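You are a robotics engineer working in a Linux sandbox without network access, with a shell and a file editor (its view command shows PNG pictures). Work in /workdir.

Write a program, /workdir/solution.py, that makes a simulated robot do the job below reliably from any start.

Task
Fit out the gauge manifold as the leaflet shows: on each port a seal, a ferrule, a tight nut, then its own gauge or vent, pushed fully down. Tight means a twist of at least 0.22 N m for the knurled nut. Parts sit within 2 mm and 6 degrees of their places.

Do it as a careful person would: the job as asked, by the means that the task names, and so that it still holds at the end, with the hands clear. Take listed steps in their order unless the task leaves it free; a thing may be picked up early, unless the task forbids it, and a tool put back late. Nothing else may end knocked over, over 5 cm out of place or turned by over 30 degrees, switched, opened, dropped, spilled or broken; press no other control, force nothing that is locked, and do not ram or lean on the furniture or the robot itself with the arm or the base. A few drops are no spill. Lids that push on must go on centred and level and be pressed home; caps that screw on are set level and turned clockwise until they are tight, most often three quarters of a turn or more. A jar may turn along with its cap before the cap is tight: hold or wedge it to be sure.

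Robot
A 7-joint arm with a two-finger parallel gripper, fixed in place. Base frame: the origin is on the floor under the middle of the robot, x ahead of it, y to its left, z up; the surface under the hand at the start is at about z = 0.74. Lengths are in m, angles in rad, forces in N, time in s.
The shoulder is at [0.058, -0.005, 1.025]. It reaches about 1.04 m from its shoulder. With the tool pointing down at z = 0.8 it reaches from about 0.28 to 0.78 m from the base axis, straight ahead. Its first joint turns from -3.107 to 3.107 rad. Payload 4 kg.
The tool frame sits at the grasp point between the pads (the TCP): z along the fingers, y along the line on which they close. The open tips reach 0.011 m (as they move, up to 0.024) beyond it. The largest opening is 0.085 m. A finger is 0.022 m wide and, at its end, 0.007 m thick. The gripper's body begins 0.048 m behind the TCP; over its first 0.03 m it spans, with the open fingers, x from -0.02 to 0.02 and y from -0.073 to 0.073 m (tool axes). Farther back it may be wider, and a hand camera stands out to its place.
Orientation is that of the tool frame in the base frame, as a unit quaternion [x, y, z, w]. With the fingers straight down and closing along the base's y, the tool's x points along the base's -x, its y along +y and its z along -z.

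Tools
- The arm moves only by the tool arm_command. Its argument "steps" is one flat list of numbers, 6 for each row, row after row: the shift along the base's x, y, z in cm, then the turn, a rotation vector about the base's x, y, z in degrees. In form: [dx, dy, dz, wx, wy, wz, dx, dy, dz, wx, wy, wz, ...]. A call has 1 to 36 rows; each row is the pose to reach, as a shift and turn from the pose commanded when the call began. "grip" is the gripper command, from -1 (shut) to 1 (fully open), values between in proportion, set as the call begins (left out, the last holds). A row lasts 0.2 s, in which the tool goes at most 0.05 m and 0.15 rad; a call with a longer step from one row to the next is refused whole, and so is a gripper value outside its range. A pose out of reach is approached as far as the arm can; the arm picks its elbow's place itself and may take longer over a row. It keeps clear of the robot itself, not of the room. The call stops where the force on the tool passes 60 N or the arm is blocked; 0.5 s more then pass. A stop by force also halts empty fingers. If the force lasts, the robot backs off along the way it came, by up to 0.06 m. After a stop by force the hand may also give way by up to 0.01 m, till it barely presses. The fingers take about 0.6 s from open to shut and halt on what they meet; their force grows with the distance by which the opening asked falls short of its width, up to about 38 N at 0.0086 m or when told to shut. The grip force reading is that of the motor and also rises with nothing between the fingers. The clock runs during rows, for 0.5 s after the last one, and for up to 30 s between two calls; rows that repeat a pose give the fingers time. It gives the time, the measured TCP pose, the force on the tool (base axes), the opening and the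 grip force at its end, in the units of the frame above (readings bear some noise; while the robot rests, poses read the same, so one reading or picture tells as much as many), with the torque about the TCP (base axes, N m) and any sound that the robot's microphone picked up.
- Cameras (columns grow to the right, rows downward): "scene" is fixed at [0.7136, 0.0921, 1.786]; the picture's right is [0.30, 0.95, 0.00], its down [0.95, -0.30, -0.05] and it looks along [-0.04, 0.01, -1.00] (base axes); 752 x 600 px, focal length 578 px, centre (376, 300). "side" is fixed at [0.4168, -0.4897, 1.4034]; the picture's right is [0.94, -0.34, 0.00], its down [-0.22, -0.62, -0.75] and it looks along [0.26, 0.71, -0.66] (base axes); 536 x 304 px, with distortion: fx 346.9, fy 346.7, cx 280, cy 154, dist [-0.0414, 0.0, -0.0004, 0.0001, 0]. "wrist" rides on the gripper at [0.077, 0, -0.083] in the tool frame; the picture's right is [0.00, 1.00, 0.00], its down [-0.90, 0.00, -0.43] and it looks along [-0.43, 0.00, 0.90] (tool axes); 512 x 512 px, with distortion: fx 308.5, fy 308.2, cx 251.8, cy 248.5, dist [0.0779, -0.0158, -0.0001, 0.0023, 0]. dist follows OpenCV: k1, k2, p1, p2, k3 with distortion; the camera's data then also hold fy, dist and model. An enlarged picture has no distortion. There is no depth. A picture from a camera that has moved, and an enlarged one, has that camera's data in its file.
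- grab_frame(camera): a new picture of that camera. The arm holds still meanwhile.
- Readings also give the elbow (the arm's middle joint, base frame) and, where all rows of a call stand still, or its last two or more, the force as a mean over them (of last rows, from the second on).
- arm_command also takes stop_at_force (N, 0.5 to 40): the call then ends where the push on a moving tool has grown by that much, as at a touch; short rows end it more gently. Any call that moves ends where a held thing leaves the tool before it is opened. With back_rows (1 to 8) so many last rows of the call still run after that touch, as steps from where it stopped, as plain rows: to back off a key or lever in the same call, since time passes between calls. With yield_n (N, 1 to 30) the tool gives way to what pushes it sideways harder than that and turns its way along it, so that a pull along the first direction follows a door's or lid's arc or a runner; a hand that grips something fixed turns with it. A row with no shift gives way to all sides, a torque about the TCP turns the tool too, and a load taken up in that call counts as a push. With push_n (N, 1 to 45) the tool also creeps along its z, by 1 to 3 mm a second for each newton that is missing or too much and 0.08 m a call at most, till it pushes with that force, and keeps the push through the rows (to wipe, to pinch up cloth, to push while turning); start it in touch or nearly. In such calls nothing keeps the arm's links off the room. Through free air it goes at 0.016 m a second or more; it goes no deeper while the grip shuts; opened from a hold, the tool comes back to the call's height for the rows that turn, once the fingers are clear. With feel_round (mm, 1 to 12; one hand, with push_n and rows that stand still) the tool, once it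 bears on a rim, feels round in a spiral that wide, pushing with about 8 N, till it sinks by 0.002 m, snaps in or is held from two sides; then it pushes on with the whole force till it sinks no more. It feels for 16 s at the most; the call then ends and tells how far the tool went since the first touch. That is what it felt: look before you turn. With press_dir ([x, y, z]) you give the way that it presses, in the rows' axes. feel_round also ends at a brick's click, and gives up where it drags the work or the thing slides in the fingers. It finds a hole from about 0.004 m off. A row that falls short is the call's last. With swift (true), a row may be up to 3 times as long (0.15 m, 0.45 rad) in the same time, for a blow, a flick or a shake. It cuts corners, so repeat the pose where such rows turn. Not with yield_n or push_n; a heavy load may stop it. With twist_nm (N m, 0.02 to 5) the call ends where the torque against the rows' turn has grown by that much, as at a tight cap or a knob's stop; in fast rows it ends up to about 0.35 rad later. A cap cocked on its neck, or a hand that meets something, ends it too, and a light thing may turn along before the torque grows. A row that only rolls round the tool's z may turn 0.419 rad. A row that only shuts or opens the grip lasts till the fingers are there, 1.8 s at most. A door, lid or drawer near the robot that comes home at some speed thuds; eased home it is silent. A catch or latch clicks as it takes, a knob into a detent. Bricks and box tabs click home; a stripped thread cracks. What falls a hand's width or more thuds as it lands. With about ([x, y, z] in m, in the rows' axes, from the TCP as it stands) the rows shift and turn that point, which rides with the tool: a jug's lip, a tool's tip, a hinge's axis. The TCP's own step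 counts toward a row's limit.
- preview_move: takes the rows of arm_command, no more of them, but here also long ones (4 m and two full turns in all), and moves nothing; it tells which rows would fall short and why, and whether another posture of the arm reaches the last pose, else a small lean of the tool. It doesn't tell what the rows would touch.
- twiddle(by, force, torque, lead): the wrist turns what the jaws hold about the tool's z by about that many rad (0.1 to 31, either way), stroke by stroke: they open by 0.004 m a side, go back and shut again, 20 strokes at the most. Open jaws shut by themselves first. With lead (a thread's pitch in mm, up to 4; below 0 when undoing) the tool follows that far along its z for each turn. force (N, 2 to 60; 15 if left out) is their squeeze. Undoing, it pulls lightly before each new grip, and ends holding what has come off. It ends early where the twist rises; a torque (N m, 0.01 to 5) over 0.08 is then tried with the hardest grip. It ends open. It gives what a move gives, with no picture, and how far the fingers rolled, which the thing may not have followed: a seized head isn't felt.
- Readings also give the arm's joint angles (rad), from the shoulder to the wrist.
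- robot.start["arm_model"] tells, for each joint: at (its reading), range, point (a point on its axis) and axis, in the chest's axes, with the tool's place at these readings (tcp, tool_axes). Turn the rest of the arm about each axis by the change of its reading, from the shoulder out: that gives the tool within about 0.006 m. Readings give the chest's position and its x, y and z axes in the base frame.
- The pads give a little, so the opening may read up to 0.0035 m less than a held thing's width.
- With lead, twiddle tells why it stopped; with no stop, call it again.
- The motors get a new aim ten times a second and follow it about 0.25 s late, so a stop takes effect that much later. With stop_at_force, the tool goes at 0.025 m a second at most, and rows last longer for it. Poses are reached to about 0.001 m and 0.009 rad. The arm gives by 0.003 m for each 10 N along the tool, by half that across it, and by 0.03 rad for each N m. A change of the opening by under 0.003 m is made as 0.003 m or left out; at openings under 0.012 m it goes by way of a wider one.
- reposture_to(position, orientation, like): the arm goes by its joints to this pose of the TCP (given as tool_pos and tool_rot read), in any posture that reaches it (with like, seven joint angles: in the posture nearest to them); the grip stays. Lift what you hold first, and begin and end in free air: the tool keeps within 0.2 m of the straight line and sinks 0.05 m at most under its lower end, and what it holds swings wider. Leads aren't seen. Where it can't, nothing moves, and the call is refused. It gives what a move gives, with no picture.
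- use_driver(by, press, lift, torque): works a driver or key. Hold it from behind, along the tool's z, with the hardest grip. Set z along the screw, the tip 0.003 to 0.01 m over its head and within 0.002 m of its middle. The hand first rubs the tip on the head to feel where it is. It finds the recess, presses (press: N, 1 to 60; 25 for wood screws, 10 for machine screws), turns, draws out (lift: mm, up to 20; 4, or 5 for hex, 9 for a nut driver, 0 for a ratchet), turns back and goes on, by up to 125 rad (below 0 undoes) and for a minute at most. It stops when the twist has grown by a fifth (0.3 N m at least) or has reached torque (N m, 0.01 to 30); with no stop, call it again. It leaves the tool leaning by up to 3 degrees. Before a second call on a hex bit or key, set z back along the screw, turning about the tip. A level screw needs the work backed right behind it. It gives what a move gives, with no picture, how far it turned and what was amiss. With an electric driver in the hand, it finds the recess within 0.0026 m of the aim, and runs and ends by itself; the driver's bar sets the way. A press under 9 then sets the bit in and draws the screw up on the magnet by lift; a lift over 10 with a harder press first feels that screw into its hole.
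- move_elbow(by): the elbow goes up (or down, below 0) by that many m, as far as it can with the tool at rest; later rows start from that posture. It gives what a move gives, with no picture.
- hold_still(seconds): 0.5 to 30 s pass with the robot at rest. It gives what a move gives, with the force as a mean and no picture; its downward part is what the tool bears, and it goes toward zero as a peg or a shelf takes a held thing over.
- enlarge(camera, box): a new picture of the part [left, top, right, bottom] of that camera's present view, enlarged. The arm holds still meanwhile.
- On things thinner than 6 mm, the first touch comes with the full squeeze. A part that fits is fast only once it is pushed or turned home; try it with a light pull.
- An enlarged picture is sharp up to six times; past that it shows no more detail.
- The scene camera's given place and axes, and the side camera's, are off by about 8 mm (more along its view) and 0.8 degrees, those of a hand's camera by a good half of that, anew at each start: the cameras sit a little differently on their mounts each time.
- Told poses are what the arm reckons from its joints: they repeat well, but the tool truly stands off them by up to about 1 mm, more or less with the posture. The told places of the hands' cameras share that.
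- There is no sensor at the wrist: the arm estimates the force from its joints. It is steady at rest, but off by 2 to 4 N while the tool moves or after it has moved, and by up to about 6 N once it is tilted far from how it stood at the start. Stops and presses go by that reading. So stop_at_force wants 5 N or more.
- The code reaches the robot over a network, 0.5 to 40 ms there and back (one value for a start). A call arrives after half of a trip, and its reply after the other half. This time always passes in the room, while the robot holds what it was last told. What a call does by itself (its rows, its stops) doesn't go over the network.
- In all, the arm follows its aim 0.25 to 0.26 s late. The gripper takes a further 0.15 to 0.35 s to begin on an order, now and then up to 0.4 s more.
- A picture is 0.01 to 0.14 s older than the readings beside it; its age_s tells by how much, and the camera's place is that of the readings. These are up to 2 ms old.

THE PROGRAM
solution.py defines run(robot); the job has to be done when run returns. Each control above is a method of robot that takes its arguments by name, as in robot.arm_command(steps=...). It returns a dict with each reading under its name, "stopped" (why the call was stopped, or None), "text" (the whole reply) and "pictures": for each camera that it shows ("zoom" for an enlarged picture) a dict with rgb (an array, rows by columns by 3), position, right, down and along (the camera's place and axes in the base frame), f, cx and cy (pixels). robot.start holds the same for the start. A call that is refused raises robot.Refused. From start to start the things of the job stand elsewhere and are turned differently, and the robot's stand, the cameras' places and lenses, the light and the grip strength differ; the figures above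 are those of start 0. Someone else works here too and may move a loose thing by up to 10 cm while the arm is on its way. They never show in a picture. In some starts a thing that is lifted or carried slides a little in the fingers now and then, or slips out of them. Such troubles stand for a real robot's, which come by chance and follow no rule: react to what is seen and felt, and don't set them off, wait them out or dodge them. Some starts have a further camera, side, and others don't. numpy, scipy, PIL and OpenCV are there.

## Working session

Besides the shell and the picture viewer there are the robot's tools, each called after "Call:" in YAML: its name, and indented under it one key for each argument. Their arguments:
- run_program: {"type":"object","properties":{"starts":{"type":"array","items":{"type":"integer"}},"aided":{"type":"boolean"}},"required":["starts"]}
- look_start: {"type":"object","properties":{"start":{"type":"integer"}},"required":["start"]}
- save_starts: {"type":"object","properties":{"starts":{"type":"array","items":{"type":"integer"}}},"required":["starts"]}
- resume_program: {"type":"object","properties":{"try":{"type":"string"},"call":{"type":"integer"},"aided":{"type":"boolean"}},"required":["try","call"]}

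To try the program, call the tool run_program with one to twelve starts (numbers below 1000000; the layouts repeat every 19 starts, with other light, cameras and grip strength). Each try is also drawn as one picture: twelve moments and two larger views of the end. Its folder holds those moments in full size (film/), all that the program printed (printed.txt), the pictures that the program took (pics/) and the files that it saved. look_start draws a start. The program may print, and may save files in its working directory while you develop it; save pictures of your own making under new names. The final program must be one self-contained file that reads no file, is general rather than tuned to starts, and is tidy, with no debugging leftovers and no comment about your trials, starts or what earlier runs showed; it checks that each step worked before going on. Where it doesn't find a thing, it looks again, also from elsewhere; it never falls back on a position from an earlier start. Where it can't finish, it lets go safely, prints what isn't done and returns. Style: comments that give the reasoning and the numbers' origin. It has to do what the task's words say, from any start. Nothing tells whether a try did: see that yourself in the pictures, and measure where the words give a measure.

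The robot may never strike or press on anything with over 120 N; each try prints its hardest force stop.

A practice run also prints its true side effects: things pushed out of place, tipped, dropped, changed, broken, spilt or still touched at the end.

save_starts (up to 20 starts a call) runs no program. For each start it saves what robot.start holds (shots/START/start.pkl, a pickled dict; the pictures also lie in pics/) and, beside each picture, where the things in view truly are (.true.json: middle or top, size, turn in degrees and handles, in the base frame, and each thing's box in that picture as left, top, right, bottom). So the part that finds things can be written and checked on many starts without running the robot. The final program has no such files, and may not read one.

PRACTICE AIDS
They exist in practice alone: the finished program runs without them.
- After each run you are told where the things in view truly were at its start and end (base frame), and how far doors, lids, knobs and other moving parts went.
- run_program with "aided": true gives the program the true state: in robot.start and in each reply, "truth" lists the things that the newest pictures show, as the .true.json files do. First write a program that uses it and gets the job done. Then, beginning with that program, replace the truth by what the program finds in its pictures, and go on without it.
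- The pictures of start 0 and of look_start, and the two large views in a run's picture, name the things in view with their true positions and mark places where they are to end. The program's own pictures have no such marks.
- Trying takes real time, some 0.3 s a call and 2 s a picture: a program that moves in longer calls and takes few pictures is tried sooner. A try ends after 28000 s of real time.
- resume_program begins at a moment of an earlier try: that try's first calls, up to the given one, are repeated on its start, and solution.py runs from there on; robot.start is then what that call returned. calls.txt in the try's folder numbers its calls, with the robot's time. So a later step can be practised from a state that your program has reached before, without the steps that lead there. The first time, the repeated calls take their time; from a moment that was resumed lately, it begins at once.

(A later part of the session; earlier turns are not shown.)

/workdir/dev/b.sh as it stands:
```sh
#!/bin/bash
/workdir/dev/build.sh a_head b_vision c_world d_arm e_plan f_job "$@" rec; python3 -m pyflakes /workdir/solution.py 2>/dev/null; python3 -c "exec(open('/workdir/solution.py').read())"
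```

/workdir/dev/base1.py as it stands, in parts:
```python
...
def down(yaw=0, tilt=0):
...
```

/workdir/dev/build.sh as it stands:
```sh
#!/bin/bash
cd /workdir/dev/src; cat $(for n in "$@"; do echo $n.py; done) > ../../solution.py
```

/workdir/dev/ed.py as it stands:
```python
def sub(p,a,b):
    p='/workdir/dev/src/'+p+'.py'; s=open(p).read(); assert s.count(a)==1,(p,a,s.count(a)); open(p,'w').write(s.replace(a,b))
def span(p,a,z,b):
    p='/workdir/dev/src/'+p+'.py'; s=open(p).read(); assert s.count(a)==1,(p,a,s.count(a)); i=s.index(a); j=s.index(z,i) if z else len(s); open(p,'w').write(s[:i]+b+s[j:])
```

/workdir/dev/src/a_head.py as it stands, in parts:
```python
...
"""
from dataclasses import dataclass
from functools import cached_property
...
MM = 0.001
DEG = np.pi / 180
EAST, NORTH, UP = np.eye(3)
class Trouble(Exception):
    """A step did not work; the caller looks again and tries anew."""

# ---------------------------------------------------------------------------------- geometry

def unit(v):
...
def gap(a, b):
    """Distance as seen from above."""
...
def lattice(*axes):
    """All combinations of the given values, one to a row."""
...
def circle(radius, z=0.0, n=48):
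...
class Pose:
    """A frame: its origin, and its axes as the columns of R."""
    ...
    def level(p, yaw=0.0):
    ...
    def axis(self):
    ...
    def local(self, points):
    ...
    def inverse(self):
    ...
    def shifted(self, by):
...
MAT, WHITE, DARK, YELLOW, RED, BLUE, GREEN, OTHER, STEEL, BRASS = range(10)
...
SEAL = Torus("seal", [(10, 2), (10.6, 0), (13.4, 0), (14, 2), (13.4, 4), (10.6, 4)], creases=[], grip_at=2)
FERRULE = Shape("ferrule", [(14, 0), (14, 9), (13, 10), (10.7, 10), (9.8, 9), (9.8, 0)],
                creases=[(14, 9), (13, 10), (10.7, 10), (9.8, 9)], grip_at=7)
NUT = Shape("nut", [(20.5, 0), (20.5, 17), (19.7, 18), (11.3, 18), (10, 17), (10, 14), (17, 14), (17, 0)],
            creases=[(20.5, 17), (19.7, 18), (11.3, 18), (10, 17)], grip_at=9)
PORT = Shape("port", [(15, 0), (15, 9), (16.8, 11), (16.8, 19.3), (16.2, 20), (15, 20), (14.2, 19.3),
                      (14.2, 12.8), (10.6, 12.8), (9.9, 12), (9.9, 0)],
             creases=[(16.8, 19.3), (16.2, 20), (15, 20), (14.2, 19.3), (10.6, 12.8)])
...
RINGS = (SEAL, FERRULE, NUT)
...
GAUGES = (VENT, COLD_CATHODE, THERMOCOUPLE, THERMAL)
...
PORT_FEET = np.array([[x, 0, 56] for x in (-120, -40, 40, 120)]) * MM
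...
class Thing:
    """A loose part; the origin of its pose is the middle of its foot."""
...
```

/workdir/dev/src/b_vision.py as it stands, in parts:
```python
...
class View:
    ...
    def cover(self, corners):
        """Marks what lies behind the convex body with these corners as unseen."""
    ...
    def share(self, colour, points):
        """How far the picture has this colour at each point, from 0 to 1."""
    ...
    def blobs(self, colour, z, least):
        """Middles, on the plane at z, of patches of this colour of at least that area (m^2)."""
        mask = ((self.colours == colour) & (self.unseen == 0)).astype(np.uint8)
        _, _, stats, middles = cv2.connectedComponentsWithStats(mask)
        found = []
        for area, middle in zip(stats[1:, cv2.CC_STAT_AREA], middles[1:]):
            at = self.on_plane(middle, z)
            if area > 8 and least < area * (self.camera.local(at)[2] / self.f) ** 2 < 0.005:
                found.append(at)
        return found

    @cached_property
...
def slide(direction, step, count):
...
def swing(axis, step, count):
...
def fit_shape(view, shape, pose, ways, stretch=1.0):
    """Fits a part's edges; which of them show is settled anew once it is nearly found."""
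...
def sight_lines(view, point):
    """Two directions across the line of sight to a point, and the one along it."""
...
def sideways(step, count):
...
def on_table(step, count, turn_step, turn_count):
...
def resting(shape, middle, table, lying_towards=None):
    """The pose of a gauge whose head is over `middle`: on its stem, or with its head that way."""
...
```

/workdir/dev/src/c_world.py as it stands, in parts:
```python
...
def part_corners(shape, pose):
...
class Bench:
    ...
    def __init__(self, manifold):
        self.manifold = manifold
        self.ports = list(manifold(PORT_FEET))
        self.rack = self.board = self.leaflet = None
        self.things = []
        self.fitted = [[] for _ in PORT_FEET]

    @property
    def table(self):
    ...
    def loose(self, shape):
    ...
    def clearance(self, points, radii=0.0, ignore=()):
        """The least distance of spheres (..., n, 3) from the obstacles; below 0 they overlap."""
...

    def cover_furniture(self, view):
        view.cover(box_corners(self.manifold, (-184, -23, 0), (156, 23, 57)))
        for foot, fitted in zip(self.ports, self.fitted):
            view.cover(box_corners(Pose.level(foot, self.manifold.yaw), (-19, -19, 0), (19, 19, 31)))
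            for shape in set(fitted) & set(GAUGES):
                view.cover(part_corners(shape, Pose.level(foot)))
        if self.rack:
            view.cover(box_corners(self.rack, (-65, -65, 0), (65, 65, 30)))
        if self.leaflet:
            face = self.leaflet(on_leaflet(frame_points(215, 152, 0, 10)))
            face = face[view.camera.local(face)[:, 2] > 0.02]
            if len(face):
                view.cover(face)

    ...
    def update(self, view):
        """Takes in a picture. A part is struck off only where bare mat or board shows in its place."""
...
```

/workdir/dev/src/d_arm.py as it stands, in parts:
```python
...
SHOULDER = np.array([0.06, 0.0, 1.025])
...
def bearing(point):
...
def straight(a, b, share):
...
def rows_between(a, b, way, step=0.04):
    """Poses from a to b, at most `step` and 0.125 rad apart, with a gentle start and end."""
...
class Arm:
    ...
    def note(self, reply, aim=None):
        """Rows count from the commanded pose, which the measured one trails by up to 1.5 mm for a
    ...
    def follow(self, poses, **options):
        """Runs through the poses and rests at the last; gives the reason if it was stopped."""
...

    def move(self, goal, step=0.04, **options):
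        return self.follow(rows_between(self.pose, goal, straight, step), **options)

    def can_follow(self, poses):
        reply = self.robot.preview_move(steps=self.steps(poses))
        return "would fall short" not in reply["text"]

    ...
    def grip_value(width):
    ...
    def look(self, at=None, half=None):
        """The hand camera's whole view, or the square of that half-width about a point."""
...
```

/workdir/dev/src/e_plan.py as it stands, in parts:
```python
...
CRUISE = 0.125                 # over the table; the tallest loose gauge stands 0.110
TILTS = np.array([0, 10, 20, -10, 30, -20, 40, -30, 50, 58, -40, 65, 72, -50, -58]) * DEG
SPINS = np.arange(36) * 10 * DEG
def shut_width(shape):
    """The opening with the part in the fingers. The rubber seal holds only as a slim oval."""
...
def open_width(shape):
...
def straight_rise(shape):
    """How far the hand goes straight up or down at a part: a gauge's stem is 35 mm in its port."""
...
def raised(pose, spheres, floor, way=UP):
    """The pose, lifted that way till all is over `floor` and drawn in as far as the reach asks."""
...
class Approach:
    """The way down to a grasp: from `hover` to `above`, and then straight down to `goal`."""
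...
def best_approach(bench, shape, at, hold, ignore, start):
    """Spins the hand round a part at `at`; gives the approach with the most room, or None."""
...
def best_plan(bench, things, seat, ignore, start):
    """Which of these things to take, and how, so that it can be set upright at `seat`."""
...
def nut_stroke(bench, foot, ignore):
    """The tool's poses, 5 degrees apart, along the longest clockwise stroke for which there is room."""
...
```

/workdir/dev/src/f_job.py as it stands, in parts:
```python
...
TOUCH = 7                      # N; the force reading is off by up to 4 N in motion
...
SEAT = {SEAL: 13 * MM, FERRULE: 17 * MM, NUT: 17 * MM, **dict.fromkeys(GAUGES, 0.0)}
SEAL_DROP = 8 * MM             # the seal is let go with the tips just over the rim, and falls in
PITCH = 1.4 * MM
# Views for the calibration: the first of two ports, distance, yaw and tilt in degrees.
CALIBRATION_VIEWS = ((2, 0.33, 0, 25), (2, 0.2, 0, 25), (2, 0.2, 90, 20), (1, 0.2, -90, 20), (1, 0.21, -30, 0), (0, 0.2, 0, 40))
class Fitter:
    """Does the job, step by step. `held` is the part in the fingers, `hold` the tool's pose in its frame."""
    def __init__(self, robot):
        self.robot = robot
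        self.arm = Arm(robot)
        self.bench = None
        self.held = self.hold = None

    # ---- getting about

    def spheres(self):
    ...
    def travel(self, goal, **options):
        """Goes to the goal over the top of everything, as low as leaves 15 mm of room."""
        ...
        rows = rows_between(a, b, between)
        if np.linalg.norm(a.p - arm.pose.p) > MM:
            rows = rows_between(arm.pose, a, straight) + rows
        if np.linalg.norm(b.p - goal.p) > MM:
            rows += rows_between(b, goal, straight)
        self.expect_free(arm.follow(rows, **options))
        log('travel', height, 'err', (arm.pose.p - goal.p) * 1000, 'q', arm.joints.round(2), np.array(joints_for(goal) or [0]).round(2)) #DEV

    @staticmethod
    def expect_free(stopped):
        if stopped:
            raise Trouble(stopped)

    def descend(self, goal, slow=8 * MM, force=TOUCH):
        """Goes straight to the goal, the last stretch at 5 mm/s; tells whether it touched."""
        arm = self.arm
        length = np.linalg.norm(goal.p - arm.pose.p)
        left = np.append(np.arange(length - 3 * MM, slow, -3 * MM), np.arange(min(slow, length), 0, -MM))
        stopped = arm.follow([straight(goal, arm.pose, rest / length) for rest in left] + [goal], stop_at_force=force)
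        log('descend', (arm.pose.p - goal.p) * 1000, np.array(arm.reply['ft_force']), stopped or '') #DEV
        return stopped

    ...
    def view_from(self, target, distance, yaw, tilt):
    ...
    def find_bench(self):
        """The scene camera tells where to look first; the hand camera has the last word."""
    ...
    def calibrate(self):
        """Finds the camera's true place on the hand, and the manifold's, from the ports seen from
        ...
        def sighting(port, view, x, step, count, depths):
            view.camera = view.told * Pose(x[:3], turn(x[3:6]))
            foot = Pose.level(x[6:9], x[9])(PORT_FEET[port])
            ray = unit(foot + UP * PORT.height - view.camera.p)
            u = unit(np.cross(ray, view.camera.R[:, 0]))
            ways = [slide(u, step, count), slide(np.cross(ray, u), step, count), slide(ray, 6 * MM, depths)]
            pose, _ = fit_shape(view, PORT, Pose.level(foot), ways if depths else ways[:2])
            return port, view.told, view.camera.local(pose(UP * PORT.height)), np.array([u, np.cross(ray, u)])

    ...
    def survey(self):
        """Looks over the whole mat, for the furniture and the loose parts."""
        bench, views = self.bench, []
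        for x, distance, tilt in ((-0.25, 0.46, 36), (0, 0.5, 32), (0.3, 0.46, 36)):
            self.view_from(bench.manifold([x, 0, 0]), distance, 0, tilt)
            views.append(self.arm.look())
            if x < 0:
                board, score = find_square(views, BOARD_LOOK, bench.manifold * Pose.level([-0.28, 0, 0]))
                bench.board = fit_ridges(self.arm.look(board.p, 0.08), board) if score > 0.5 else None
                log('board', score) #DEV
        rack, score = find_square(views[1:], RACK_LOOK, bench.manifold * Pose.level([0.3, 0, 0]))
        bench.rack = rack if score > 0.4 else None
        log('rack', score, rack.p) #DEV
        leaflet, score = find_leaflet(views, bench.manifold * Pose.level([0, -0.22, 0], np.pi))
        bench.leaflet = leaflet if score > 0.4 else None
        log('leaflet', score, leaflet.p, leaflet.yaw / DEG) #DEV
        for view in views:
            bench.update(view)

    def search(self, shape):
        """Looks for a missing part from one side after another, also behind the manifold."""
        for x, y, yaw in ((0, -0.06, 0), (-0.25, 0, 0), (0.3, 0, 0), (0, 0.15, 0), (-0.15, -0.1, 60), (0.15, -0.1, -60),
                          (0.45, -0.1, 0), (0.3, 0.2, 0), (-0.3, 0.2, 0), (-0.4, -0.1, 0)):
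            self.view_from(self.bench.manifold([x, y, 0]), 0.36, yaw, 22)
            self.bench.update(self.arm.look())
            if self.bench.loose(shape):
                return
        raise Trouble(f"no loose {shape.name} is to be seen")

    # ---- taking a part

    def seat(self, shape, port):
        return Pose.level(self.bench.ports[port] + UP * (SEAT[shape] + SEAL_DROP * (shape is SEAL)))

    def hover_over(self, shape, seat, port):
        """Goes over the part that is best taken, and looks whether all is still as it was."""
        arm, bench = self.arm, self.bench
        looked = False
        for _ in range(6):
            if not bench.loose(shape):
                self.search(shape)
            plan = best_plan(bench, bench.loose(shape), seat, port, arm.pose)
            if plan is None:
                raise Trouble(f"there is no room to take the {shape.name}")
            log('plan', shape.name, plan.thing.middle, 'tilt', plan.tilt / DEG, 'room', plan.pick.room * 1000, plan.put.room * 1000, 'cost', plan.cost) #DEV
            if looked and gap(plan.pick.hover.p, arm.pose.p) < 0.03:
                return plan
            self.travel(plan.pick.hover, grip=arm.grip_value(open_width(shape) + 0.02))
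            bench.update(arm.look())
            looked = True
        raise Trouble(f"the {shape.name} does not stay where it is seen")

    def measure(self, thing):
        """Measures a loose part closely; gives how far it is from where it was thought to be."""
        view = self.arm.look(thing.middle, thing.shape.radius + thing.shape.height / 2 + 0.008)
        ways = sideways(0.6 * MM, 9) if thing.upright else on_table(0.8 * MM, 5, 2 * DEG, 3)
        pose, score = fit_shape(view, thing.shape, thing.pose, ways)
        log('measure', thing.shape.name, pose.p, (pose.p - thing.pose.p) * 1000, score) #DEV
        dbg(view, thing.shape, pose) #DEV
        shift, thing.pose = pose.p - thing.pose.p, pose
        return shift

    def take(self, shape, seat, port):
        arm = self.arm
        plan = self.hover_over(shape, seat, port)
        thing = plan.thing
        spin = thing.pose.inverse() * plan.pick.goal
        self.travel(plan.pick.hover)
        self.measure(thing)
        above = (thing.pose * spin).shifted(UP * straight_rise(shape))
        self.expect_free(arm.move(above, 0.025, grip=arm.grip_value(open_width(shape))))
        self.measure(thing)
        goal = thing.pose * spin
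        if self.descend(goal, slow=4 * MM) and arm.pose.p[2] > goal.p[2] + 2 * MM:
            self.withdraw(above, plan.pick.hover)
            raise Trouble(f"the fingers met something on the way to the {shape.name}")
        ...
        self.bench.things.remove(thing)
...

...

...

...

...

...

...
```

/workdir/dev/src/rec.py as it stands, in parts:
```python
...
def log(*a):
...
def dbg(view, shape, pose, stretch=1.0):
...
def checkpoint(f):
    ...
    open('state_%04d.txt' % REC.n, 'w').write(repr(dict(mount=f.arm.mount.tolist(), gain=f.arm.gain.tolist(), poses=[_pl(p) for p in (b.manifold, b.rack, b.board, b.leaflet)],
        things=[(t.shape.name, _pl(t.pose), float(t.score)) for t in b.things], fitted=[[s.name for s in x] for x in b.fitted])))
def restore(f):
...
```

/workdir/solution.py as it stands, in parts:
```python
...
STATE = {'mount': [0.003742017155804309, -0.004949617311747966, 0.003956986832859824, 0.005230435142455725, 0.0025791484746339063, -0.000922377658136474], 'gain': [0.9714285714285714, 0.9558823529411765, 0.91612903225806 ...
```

View /workdir/v/a.png

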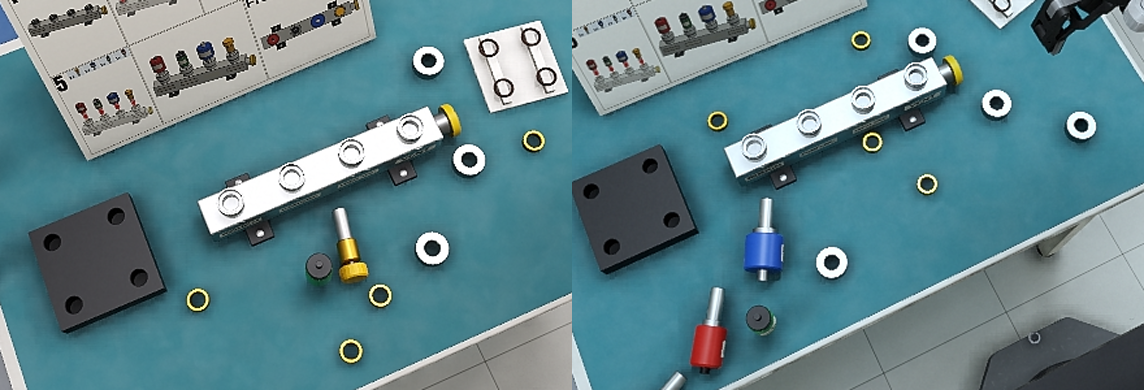

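```bash
cd /workdir; python3 - <<'E'
import sys; sys.path.insert(0,'/workdir/dev')
from ed import *
sub('e_plan','65, 72, -50, -58])','65, 72, -50, -58, 90, -90])')
sub('a_head','''# ---------------------------------------------------------------------------------- geometry''','''class NoRoom(Trouble):
    """No grasp fits; something has to be set aside first."""


# ---------------------------------------------------------------------------------- geometry''')
sub('d_arm','''    def move(self, goal''','''    def feel_round(self, reach, force):
        """Feels in a spiral for the hole under the held part, and pushes it in."""
        return self.note(self.robot.arm_command(steps=[0] * 12, feel_round=reach / MM, push_n=force, press_dir=[0, 0, -1]))

    def move(self, goal''')
span('d_arm','    def can_follow','    @staticmethod','')
sub('f_job','''            ray = unit(foot + UP * PORT.height - view.camera.p)
            u = unit(np.cross(ray, view.camera.R[:, 0]))
            ways = [slide(u, step, count), slide(np.cross(ray, u), step, count), slide(ray, 6 * MM, depths)]
''','''            u, v, ray = sight_lines(view, foot + UP * PORT.height)
            ways = [slide(u, step, count), slide(v, step, count), slide(ray, 6 * MM, depths)]
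''')
sub('f_job','np.array([u, np.cross(ray, u)])','np.array([u, v])')
sub('f_job','''        for view in views:
            bench.update(view)
''','''        for view in views:
            bench.update(view)
        spots = bench.manifold(lattice(np.arange(-0.3, 0.4, 0.02), np.arange(0.08, 0.25, 0.02), [0]))
        bench.spots = np.array([spot for spot in spots if 0.42 < gap(spot, SHOULDER) < 0.68
                                and any(view.share(MAT, spot + circle(0.035)).mean() > 0.9 for view in views)])
''')
sub('c_world','''        self.things = []
''','''        self.spots = np.empty((0, 3))   # places on the mat, in easy reach, where a part could be set aside
        self.things = []
''')
sub('c_world','''    def cover_furniture''','''    def free_seats(self, shape, lying):
        """The roomiest places for setting a part aside; a lying gauge has its head to the robot."""
        seats = [resting(shape, spot, self.table, bearing(spot) + np.pi if lying else None) for spot in self.spots]
        rooms = self.clearance(np.array([part_corners(shape, seat) for seat in seats])) if seats else []
        chosen = []
        for i in np.argsort(rooms)[::-1]:
            if rooms[i] > 15 * MM and all(gap(seats[i].p, other.p) > 0.07 for other in chosen):
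                chosen.append(seats[i])
        return chosen[:4]

    def cover_furniture''')
span('f_job','    # ---- taking a part',None,'''    # ---- taking a part

    def seat(self, shape, port):
        return Pose.level(self.bench.ports[port] + UP * (SEAT[shape] + SEAL_DROP * (shape is SEAL)))

    def hover_over(self, shape, seat, ignore, near):
        """Goes over the part that is best taken (or the one `near` a point), and looks whether
        all is still as it was. Gives the plan for it."""
        arm, bench = self.arm, self.bench
        for looks in range(6):
            if not bench.loose(shape):
                self.search(shape)
            things = bench.loose(shape)
            if near is not None:
                things = [min(things, key=lambda thing: gap(thing.middle, near))]
            plan = best_plan(bench, things, seat, ignore, arm.pose)
            if plan is None:
                raise NoRoom(f"there is no room to take the {shape.name}")
            log('plan', shape.name, plan.thing.middle, 'tilt', plan.tilt / DEG, 'higher', plan.higher * 1000, 'room', plan.pick.room * 1000, plan.put.room * 1000, 'cost', plan.cost) #DEV
            if looks and gap(plan.pick.hover.p, arm.pose.p) < 0.03:
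                return plan
            self.travel(plan.pick.hover, grip=arm.grip_value(open_width(shape) + 0.02))
            bench.update(arm.look())
        raise Trouble(f"the {shape.name} does not stay where it is seen")

    def measure(self, thing):
        """Measures a loose part closely; one that is not there is struck off."""
        shape = thing.shape
        view = self.arm.look(thing.middle, shape.radius + shape.height / 2 + 0.008)
        ways = sideways(0.5 * MM, 10) if thing.upright else on_table(0.8 * MM, 5, 2 * DEG, 3)
        pose, score = fit_shape(view, shape, thing.pose, ways)
        log('measure', shape.name, pose.p, (pose.p - thing.pose.p) * 1000, score) #DEV
        dbg(view, shape, pose) #DEV
        if score < CLEAR:
            self.bench.things.remove(thing)
            raise Trouble(f"the {shape.name} is not where it was seen")
        thing.pose = pose

    def take(self, shape, seat, ignore=(), near=None):
        """Picks a part up in such a way that it can be set down at `seat`."""
        arm = self.arm
        plan = self.hover_over(shape, seat, ignore, near)
        thing, pick = plan.thing, plan.pick
        hold = thing.pose.inverse() * pick.goal
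        self.expect_free(arm.follow(rows_between(arm.pose, pick.hover, between) + rows_between(pick.hover, pick.above, straight, 0.025),
                                    grip=arm.grip_value(open_width(shape))))
        self.retreat = [pick.above, pick.hover]
        self.measure(thing)
        goal = thing.pose * hold
        self.retreat[0] = goal.shifted(UP * straight_rise(shape))
        if self.descend(goal, slow=4 * MM) and arm.pose.p[2] > goal.p[2] + 1.5 * MM:
            raise Trouble(f"the fingers met something on the way to the {shape.name}")
        arm.grip(shut_width(shape) - 9 * MM)   # 9 mm short gives the full force
        log('grip', arm.width, arm.reply['gripper_force'], np.array(arm.reply['ft_force'])) #DEV
        self.held, self.hold = shape, thing.pose.inverse() * arm.pose
        self.bench.things.remove(thing)
        if not self.holding():
            raise Trouble(f"the fingers missed the {shape.name}")
        self.withdraw()

    def holding(self):
        """The pads give by up to 3.5 mm."""
        return self.held is not None and -4.5 * MM < self.arm.width - shut_width(self.held) < 2.5 * MM

    def withdraw(self):
        """Goes back the way it came down."""
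        (above, hover), self.retreat = self.retreat, None
        self.expect_free(self.arm.follow(rows_between(self.arm.pose, above, straight, 0.015)
                                         + rows_between(above, hover, straight, 0.03)))

    def check_hold(self):
        """Measures how the part sits in the fingers: it may have slid, or turned about their line."""
        arm, shape = self.arm, self.held
        if not self.holding():
            raise Trouble(f"the {shape.name} has slipped out")
        part = arm.pose * self.hold.inverse()
        view = arm.look(part(UP * shape.height / 2), shape.radius + shape.height / 2 + 0.01)
        across = arm.pose.R[:, 1]
        ahead = unit(np.cross(across, part.axis))
        part = Pose(part.p - across * (across @ (part.p - arm.pose.p)), np.array([ahead, across, np.cross(ahead, across)]).T)
        _, up, ray = sight_lines(view, part(UP * shape.height))
        stretch = np.array([1, 0.47, 1]) if shape is SEAL else 1.0
        pose, score = fit_shape(view, shape, part, [slide(up, 0.4 * MM, 18), slide(across, 0.4 * MM, 2), slide(ray, 2 * MM, 3), swing(across, 2.5 * DEG, 5)], stretch)
        log('hold', shape.name, 'w', arm.width, (part.local(pose.p) * 1000).round(2), 'pitch', np.degrees(np.arcsin(pose.axis @ ahead)), score) #DEV
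        dbg(view, shape, pose, stretch) #DEV
        self.hold = pose.inverse() * arm.pose

    # ---- setting a part down

    def look_over(self, hover):
        """Stands back from a port, so that the camera looks down on it past the fingers."""
        back = hover.shifted(0.04 * unit(np.cross(hover.R[:, 1], UP)))
        self.travel(raised(back, self.spheres(), self.bench.table + CRUISE))

    def port_offset(self, port):
        """Where the port seems to be from here, less where it is: the arm's error in this posture."""
        arm, fitted = self.arm, self.bench.fitted[port]
        shape = NUT if NUT in fitted else PORT
        known = Pose.level(self.bench.ports[port] + UP * NUT_HOME * (shape is NUT))
        view = arm.look(known(UP * shape.height), 0.03)
        view.cover(part_corners(self.held, arm.pose * self.hold.inverse()))
        if FERRULE in fitted and shape is PORT:
            view.cover(part_corners(FERRULE, self.seat(FERRULE, port)))
        pose, score = fit_shape(view, shape, known, sideways(0.4 * MM, 5))
        log('port', port, shape.name, (pose.p - known.p) * 1000, score) #DEV
        dbg(view, shape, pose) #DEV
        return pose.p - known.p if score > CLEAR else np.zeros(3)

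    def approach(self, seat, ignore):
        approach = best_approach(self.bench, self.held, seat, self.hold, ignore, self.arm.pose)
        if approach is None:
            raise NoRoom(f"there is no room to set the {self.held.name} down")
        return approach

    def come_down(self, approach):
        arm = self.arm
        self.expect_free(arm.follow(rows_between(arm.pose, approach.hover, between)
                                    + rows_between(approach.hover, approach.above, straight, 0.02)))
        self.retreat = [approach.above, approach.hover]

    def let_go(self):
        self.arm.grip(open_width(self.held))
        self.held = None
        self.withdraw()

    def press_in(self, goal):
        """Lowers the held part to its place. Where it lands on a rim, it feels for the hole."""
        arm, gauge = self.arm, self.held in GAUGES
        for _ in range(4):
            # Going on past its place by 3 mm, the arm's give presses it with 10 N.
            self.descend(Pose(np.append(arm.aim.p[:2], goal.p[2] - 3 * MM), arm.aim.R), slow=0.04 if gauge else 0.012, pace=1.5 * MM if gauge else MM)
            short = arm.pose.p[2] - goal.p[2]
            log('short', short * 1000) #DEV
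            if not self.holding():
                raise Trouble(f"the {self.held.name} has slipped out")
            if short < MM:
                return
            stopped = arm.feel_round(4 * MM, 20 if gauge else 10)
            log('feel', (arm.pose.p - goal.p) * 1000, stopped, arm.reply['text'][:300].replace('\\n', ' ')) #DEV
        raise Trouble(f"the {self.held.name} does not go in")

    def put(self, port):
        """Sets the held part on the port."""
        arm, shape = self.arm, self.held
        seat = self.seat(shape, port)
        self.look_over(self.approach(seat, [port]).hover)
        self.check_hold()
        seat = seat.shifted(self.port_offset(port))
        seat = seat.shifted(globals().get('OFFSET', np.zeros(3)) @ arm.pose.R.T) #DEV
        approach = self.approach(seat, [port])
        self.come_down(approach)
        if shape is SEAL:
            self.descend(approach.goal)
        else:
            self.press_in(approach.goal)
        self.let_go()

    def set_aside(self, seat):
        """Sets the held part down on the mat."""
        shape = self.held
        self.travel(self.approach(seat, []).hover)
        self.check_hold()
        approach = self.approach(seat, [])
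        self.come_down(approach)
        self.descend(approach.goal.shifted(-UP * MM))
        self.bench.things.append(Thing(shape, seat))
        self.let_go()

    def make_room(self, works, wanted=()):
        """Sets aside the one loose thing without which `works(ignore)` holds; failing that, the
        wanted part itself, to be taken anew from a better place."""
        bench = self.bench
        near = lambda thing: min(gap(thing.middle, point) for point in [*bench.ports, *(w.middle for w in wanted)])
        others = sorted((thing for thing in bench.things if thing not in wanted and near(thing) < 0.2), key=near)
        for thing in itertools.chain((other for other in others if works([other])), wanted):
            for lying in (False, True)[:1 + (not thing.upright)]:
                for seat in bench.free_seats(thing.shape, lying):
                    if gap(seat.p, thing.pose.p) > 0.03 and best_plan(bench, [thing], seat, [], self.arm.pose):
                        log('set aside', thing.shape.name, thing.middle, seat.p, lying) #DEV
                        self.take(thing.shape, seat, near=thing.middle)
                        return self.set_aside(seat)
        raise Trouble("no room can be made")

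    # ---- checking a port

    def inspect(self, shape, port):
        """Looks down on the port; tells whether this part is in its place there."""
        arm = self.arm
        home = Pose.level(self.bench.ports[port] + UP * SEAT[shape])
        if shape in RINGS:
            self.look_over(raised(Pose(home.p, arm.pose.R), self.spheres(), self.bench.table + CRUISE + 0.01))
        view = arm.look(home(UP * shape.height), 0.034)
        pose, score = fit_shape(view, shape, home, sideways(0.4 * MM, 10))
        log('inspect', shape.name, (pose.p - home.p) * 1000, score) #DEV
        dbg(view, shape, pose) #DEV
        return True

    # ---- the nuts

    def tighten(self, port):
        arm, bench = self.arm, self.bench
        foot = bench.ports[port] + UP * NUT_HOME
        stroke = nut_stroke(bench, foot, [port])
        if stroke is None:
            return self.make_room(lambda ignore: nut_stroke(bench, foot, [port, *ignore]))
        above = stroke[0].shifted(UP * straight_rise(NUT))
        hover = raised(above, self.spheres(), bench.table + CRUISE + 0.01)
        self.travel(hover, grip=arm.grip_value(open_width(NUT)))
        self.come_down(Approach(0, hover, above, stroke[0]))
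        self.descend(stroke[0], slow=0)
        every = 4 if stroke[0].axis[2] < -0.999 else 1   # a row that only rolls may turn 24 degrees
        forth = [pose.shifted(-UP * PITCH * i / 72) for i, pose in enumerate(stroke)][::every]
        back = stroke[::every][::-1]
        turns, firm = 0, 0
        while turns < 9 and firm < 2:
            arm.grip(shut_width(NUT) - 9 * MM)
            before = arm.reply["moment"][2]
            stopped = arm.follow(forth[1:])
            twist = arm.reply["moment"][2]
            turns += (len(forth) - 1) * every / 72
            log('stroke', turns, 'before', before, 'twist', twist, 'w', arm.width, np.array(arm.reply['ft_force']), arm.reply['gripper_force'], stopped or '') #DEV
            firm += twist > 0.35
            arm.grip(open_width(NUT))
            log('   open', arm.reply["moment"][2]) #DEV
            if firm < 2:
                self.expect_free(arm.follow(back[1:]))
        self.retreat = [arm.pose.shifted(UP * straight_rise(NUT)), raised(arm.pose, self.spheres(), bench.table + CRUISE + 0.01)]
        self.withdraw()
        bench.tight[port] = firm >= 2

    # ---- the whole

    def recover(self):
        """After trouble: gets clear, and looks what has become of things round about."""
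        arm = self.arm
        if self.held and not self.holding():
            arm.grip(max(arm.width + 6 * MM, open_width(self.held)))
            self.held = None
        if self.retreat:
            self.withdraw()
        if not self.held:
            self.view_from(np.append(arm.pose.p[:2], self.bench.table), 0.34, 0, 22)
            self.bench.update(arm.look())

    def fit_part(self, shape, port):
        bench, seat = self.bench, self.seat(shape, port)
        try:
            if self.held is not shape:
                self.take(shape, seat, [port])
        except NoRoom:
            return self.make_room(lambda ignore: best_plan(bench, bench.loose(shape), seat, [port, *ignore], self.arm.pose), bench.loose(shape))
        self.put(port)
        if self.inspect(shape, port):
            bench.fitted[port].append(shape)

    def persist(self, done, step):
        """Repeats a step until it is done, seven times at the most."""
        for _ in range(7):
            if done():
                break
            try:
                step()
            except (Trouble, self.robot.Refused) as trouble:
                log('TROUBLE', trouble) #DEV
                with suppress(Trouble, self.robot.Refused):
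                    self.recover()
        return done()

    def next_gauge(self, ports):
        """The easiest gauge goes first, which clears the way for the others."""
        def cost(port):
            things = self.bench.loose(GAUGES[port])
            plan = things and best_plan(self.bench, things, self.seat(GAUGES[port], port), [port], self.arm.pose)
            return plan.cost if plan else np.inf

        return min(ports, key=cost)

    def work(self):
        if self.bench is None:
            self.find_bench()
            self.calibrate()
            self.survey()
        bench = self.bench
        for shape in RINGS:
            for port in range(4):
                log('=====', shape.name, port); checkpoint(self) #DEV
                if not self.persist(lambda: shape in bench.fitted[port], lambda: self.fit_part(shape, port)):
                    raise Trouble(f"{shape.name} {port}")
                if shape is NUT:
                    self.persist(lambda: bench.tight[port], lambda: self.tighten(port))
        ports = list(range(4))
        while ports:
            port = self.next_gauge(ports)
            ports.remove(port)
            log('=====', GAUGES[port].name, port); checkpoint(self) #DEV
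            self.persist(lambda: GAUGES[port] in bench.fitted[port], lambda: self.fit_part(GAUGES[port], port))
        self.travel(raised(self.arm.pose, self.spheres(), self.bench.table + 0.25))


def run(robot):
    try:
        fitter = Fitter(robot)
        if 'STATE' in globals(): restore(fitter) #DEV
        fitter.work()
    except Trouble as trouble:
        print("Not done:", trouble)
''')
sub('f_job','''        self.held = self.hold = None
''','''        self.held = self.hold = None
        self.retreat = None   # while the hand is down at something: the two poses that lead back up
''')
sub('f_job','PITCH = 1.4 * MM\n','NUT_HOME = 12 * MM\nPITCH = 1.4 * MM\nCLEAR = 1.5                    # edge scores: 2.5 to 6 on a part, under 1 beside it\n')
span('f_job','    def descend(','        stopped = arm.follow([straight(goal','''    def descend(self, goal, slow=8 * MM, pace=MM, force=TOUCH):
        """Goes straight to the goal, the last stretch at `pace` a row; tells whether it touched."""
        arm = self.arm
        length = max(np.linalg.norm(goal.p - arm.pose.p), MM)
        left = np.append(np.arange(length - 3 * MM, slow, -3 * MM), np.arange(min(slow, length - pace), 0, -pace))
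''')
sub('c_world','''        self.fitted = [[] for _ in PORT_FEET]
''','''        self.fitted = [[] for _ in PORT_FEET]
        self.tight = [False for _ in PORT_FEET]
''')
sub('a_head','from dataclasses import','import itertools\nfrom contextlib import suppress\nfrom dataclasses import')
sub('rec',"fitted=[[s.name for s in x] for x in b.fitted])","fitted=[[s.name for s in x] for x in b.fitted], tight=[bool(t) for t in b.tight], spots=b.spots.round(4).tolist())")
sub('rec',"    return f\n","    b.tight = STATE.get('tight', b.tight); b.spots = np.array(STATE.get('spots', b.spots))\n    return f\n")
E
dev/b.sh
```

```text
(no output)
```

Call:
run_program:
  starts: [0,7]

```text
start 0: the program ran to its end; ended at 4681 s after 2393 calls; force stops 0; side effects: none; picture: runs/026_start0/film.png
truly, at the start (base frame, m): rubber seal middle [0.741, -0.128, 0.757], turned -98.0 degrees; brass ferrule middle [0.728, 0.135, 0.745], turned 113.0 degrees; thermal gauge middle [0.585, 0.206, 0.794], turned 79.0 degrees; rubber seal middle [0.749, -0.069, 0.757], turned -98.0 degrees; brass ferrule middle [0.511, 0.061, 0.745], turned -15.0 degrees; thermocouple gauge middle [0.634, 0.291, 0.793], turned 178.0 degrees; rubber seal middle [0.682, -0.12, 0.757], turned -98.0 degrees; brass ferrule middle [0.571, 0.437, 0.745], turned 134.0 degrees; cold cathode gauge middle [0.795, 0.562, 0.795], turned -150.0 degrees; rubber seal middle [0.69, -0.061, 0.757], turned -98.0 degrees; brass ferrule middle [0.554, 0.274, 0.745], turned 85.0 degrees; vent fitting middle [0.812, 0.394, 0.786], turned 4.0 degrees; knurled nut middle [0.581, 0.083, 0.749], turned 25.0 degrees; knurled nut middle [0.777, 0.028, 0.749], turned -146.0 degrees; knurled nut middle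 [0.786, 0.149, 0.749], turned -101.0 degrees; knurled nut middle [0.575, -0.137, 0.749], turned -13.0 degrees
truly, at the end (base frame, m): rubber seal middle [0.685, 0.2, 0.81], turned -89.0 degrees; brass ferrule middle [0.685, 0.279, 0.817], turned 114.0 degrees; thermal gauge middle [0.685, 0.28, 0.85], turned 80.0 degrees; rubber seal middle [0.685, 0.04, 0.81], turned -99.0 degrees; brass ferrule middle [0.685, 0.12, 0.817], turned -14.0 degrees; thermocouple gauge middle [0.685, 0.2, 0.849], turned -171.0 degrees; rubber seal middle [0.685, 0.12, 0.81], turned -89.0 degrees; brass ferrule middle [0.685, 0.04, 0.817], turned 136.0 degrees; cold cathode gauge middle [0.685, 0.12, 0.851], turned 134.0 degrees; rubber seal middle [0.685, 0.28, 0.81], turned -22.0 degrees; brass ferrule middle [0.685, 0.2, 0.817], turned 115.0 degrees; vent fitting middle [0.685, 0.04, 0.842], turned 13.0 degrees; knurled nut middle [0.685, 0.04, 0.817], turned 5.0 degrees; knurled nut middle [0.685, 0.12, 0.817], turned -151.0 degrees; knurled nut middle [0.685, 0.28, 0.817], turned -61.0 degrees; knurled nut middle [0.685, 0.2, 0.817], turned -22.0 degrees
calls 2393 wall 7789

start 7: the program ran to its end; ended at 2455 s after 1125 calls; force stops 0; side effects: none; picture: runs/026_start7/film.png
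truly, at the start (base frame, m): rubber seal middle [0.65, -0.107, 0.757], turned -114.0 degrees; brass ferrule middle [0.715, 0.207, 0.745], turned 180.0 degrees; thermal gauge middle [0.686, 0.384, 0.794], turned 75.0 degrees; rubber seal middle [0.675, -0.052, 0.757], turned -114.0 degrees; brass ferrule middle [0.518, 0.18, 0.745], turned 27.0 degrees; thermocouple gauge middle [0.787, 0.623, 0.793], turned -18.0 degrees; rubber seal middle [0.595, -0.082, 0.757], turned -114.0 degrees; brass ferrule middle [0.512, 0.375, 0.745], turned 62.0 degrees; cold cathode gauge middle [0.533, 0.541, 0.795], turned -112.0 degrees; rubber seal middle [0.62, -0.028, 0.757], turned -114.0 degrees; brass ferrule middle [0.449, 0.408, 0.745], turned 38.0 degrees; vent fitting middle [0.603, 0.693, 0.786], turned -112.0 degrees; knurled nut middle [0.463, 0.29, 0.749], turned 151.0 degrees; knurled nut middle [0.506, -0.116, 0.749], turned 151.0 degrees; knurled nut middle [0.56, 0.24, 0.749], turned 19.0 degrees; knurled nut middle [0.474, 0.094, 0.749], turned -164.0 degrees
truly, at the end (base frame, m): brass ferrule middle [0.635, 0.3, 0.817], turned -180.0 degrees; thermal gauge middle [0.635, 0.38, 0.85], turned 76.0 degrees; brass ferrule middle [0.635, 0.219, 0.817], turned 27.0 degrees; thermocouple gauge middle [0.635, 0.3, 0.849], turned 10.0 degrees; brass ferrule middle [0.635, 0.38, 0.817], turned 62.0 degrees; cold cathode gauge middle [0.635, 0.22, 0.851], turned -117.0 degrees; brass ferrule middle [0.635, 0.139, 0.817], turned 40.0 degrees; vent fitting middle [0.635, 0.14, 0.842], turned -87.0 degrees; knurled nut middle [0.635, 0.22, 0.817], turned 99.0 degrees; knurled nut middle [0.635, 0.3, 0.817], turned 168.0 degrees; knurled nut middle [0.635, 0.14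, 0.817], turned -12.0 degrees; knurled nut middle [0.635, 0.38, 0.817], turned -104.0 degrees; leaflet middle [0.887, 0.175, 0.873], turned -101.0 degrees; gauge holder middle [0.614, 0.526, 0.754], turned -80.0 degrees; seal board middle [0.635, -0.067, 0.747], turned -114.0 degrees
calls 1125 wall 3621
```

```bash
cd /workdir; ls runs | tail -5; wc -l dev/src/*; grep -e stroke -e TROUBLE runs/026_start0/log.txt | head -60
```

```text
023_start0
024_start0
025_start0
026_start0
026_start7
  216 dev/src/a_head.py
  343 dev/src/b_vision.py
  176 dev/src/c_world.py
  181 dev/src/d_arm.py
  145 dev/src/e_plan.py
  453 dev/src/f_job.py
   52 dev/src/rec.py
   16 dev/src/x1.py
    2 dev/src/x2.py
   26 dev/src/x3.py
   10 dev/src/x4.py
   31 dev/src/x5.py
   12 dev/src/x6.py
 1663 total
[176] stroke 0.6667 before 0.03 twist 0.01 w 0.0403 [ 1.6  1.5 -1.6] 33.2 
[180] stroke 1.333 before -0.07 twist -0.07 w 0.0408 [3.7 2.  0.2] 32.2 
[184] stroke 2 before -0.03 twist -0.15 w 0.0408 [ 3.2  1.8 -1.1] 37.3 
[188] stroke 2.667 before -0.14 twist 0.07 w 0.0403 [ 1.7 -0.9 -0.3] 37.5 
[192] stroke 3.333 before -0.23 twist -0.04 w 0.0408 [ 2.9  1.3 -0.6] 31.9 
[196] stroke 4 before -0.1 twist 0.18 w 0.0403 [ 2.5 -1.   2.2] 37.4 
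[200] stroke 4.667 before -0.14 twist -0.09 w 0.0408 [1.6 1.8 0.4] 38.5 
[204] stroke 5.333 before 0.07 twist 0.07 w 0.0408 [2.8 0.2 1.7] 31.5 
[208] stroke 6 before -0.16 twist 0.02 w 0.0408 [2.6 0.4 0.2] 30.3 
[212] stroke 6.667 before 0.04 twist 0.18 w 0.0408 [ 2.  -0.4  0.4] 30.4 
[216] stroke 7.333 before -0.07 twist 0.09 w 0.0408 [ 3.3 -1.3  1. ] 30.5 
[220] stroke 8 before 0.1 twist 0.07 w 0.0408 [ 1.1 -1.1  0.3] 29.6 
[224] stroke 8.667 before 0.16 twist 0.08 w 0.0408 [2.2 0.2 0.8] 30.2 
[228] stroke 9.333 before -0.19 twist 0.27 w 0.0408 [ 3.  -0.3  0.4] 30.2 
[236] stroke 0.6667 before 0.09 twist 0.14 w 0.0408 [ 1.8 -0.5 -0.3] 30.5 
[240] stroke 1.333 before 0.07 twist 0.06 w 0.0408 [ 1.4 -1.8  1.4] 30.3 
[244] stroke 2 before 0.07 twist -0.03 w 0.0408 [ 3.3 -0.8 -1.2] 30.3 
[248] stroke 2.667 before 0.13 twist 0.04 w 0.0408 [ 0.9  0.  -0.3] 30.1 
[252] stroke 3.333 before -0.04 twist 0.17 w 0.0408 [3.3 0.2 0. ] 30.5 
[256] stroke 4 before 0.07 twist 0.21 w 0.0408 [ 0.9  0.8 -1.6] 30.6 
[260] stroke 4.667 before 0.16 twist -0.21 w 0.0408 [ 0.3 -0.7 -1.4] 30.1 
[264] stroke 5.333 before 0 twist 0.03 w 0.0408 [0.4 0.4 2.2] 30.1 
[268] stroke 6 before 0.09 twist 0.01 w 0.0408 [2.5 0.6 1. ] 30.3 
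[272] stroke 6.667 before 0.02 twist 0.14 w 0.0408 [ 1.7 -1.2 -1.4] 30.3 
[276] stroke 7.333 before 0 twist 0.21 w 0.0408 [ 2.7 -0.4  2.6] 30 
[280] stroke 8 before -0.02 twist 0.02 w 0.0408 [-0.8 -0.9  1. ] 30.1 
[284] stroke 8.667 before 0.06 twist 0.31 w 0.0408 [ 3.9 -2.7  0.1] 37.3 
[288] stroke 9.333 before 0.03 twist -0.01 w 0.0408 [ 2.1 -0.4  0.1] 30.7 
[296] stroke 0.6667 before 0.06 twist 0.04 w 0.0408 [ 0.5 -0.6 -0.3] 30.5 
[300] stroke 1.333 before 0.27 twist 0.32 w 0.0408 [2.5 0.1 1.2] 30.3 
[304] stroke 2 before 0.08 twist 0.12 w 0.0408 [ 1.9  1.5 -0.8] 30.3 
[308] stroke 2.667 before 0.01 twist -0.05 w 0.0408 [ 0.1 -2.6  0.2] 29.8 
[312] stroke 3.333 before 0.04 twist 0.14 w 0.0408 [ 1.9  0.7 -0.4] 29.9 
[316] stroke 4 before 0.03 twist 0.09 w 0.0408 [ 2.5 -2.3  0.3] 30.3 
[320] stroke 4.667 before 0.15 twist -0.02 w 0.0408 [-0.6 -1.6  2.4] 30.4 
[324] stroke 5.333 before -0.1 twist 0.2 w 0.0408 [ 1.  -1.5 -1.2] 30.7 
[328] stroke 6 before -0.14 twist -0.05 w 0.0408 [ 1.3 -0.5 -1.9] 30.3 
[332] stroke 6.667 before -0.03 twist 0.05 w 0.0408 [ 2.7 -1.   1.6] 30.1 
[336] stroke 7.333 before 0 twist 0.2 w 0.0408 [ 1.  -1.4 -0.6] 31.1 
[340] stroke 8 before 0.04 twist -0.03 w 0.0408 [ 2.4 -0.7 -0.3] 29.7 
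[344] stroke 8.667 before 0.07 twist 0.1 w 0.0408 [-0.3 -1.9  2. ] 30.2 
[348] stroke 9.333 before 0.07 twist 0.11 w 0.0408 [ 3.1 -0.3 -0.4] 37.1 
[356] stroke 0.6667 before 0 twist 0.11 w 0.0408 [ 0.2 -0.9  0.9] 30.8 
[360] stroke 1.333 before 0.09 twist 0.21 w 0.0408 [1.5 1.5 3.3] 30.6 
[364] stroke 2 before 0.06 twist 0.2 w 0.0408 [3.6 0.1 0. ] 37.2 
[368] stroke 2.667 before 0.03 twist 0.04 w 0.0408 [-0.3 -0.8  1.6] 30.7 
[372] stroke 3.333 before 0 twist 0 w 0.0408 [ 2.5 -2.7 -1.9] 30.1 
[376] stroke 4 before 0.15 twist 0 w 0.0408 [ 2.6  1.1 -1.1] 37.1 
[380] stroke 4.667 before 0.01 twist 0.1 w 0.0408 [ 2.5 -0.9  0.6] 31 
[384] stroke 5.333 before 0.04 twist -0.14 w 0.0408 [1.9 0.1 0.4] 37.4 
[388] stroke 6 before -0.11 twist -0.14 w 0.0408 [ 1.7 -0.9  1.1] 30.6 
[392] stroke 6.667 before -0.01 twist 0.2 w 0.0408 [ 2.1 -0.6 -0.2] 30.2 
[396] stroke 7.333 before -0.07 twist -0.07 w 0.0408 [ 2.5 -0.9  0. ] 30.7 
[400] stroke 8 before 0.13 twist -0.01 w 0.0408 [ 1.4 -0.8  1.2] 29.6 
[404] stroke 8.667 before 0.09 twist 0.04 w 0.0408 [2.3 0.4 2.1] 30.4 
[408] stroke 9.333 before -0.05 twist 0.03 w 0.0408 [ 1.4 -0.6  1.1] 29.9 
[416] stroke 0.6667 before 0.27 twist 0.03 w 0.0408 [ 3.2 -1.3 -0.3] 37.7 
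[420] stroke 1.333 before -0.24 twist 0.06 w 0.0408 [ 2.5 -0.3 -0.6] 30.2 
[424] stroke 2 before -0.11 twist 0.06 w 0.0408 [ 1.4 -0.7 -0.8] 29.7 
[428] stroke 2.667 before 0.11 twist 0.02 w 0.0408 [ 1.3 -0.2 -0.5] 30.3 
```

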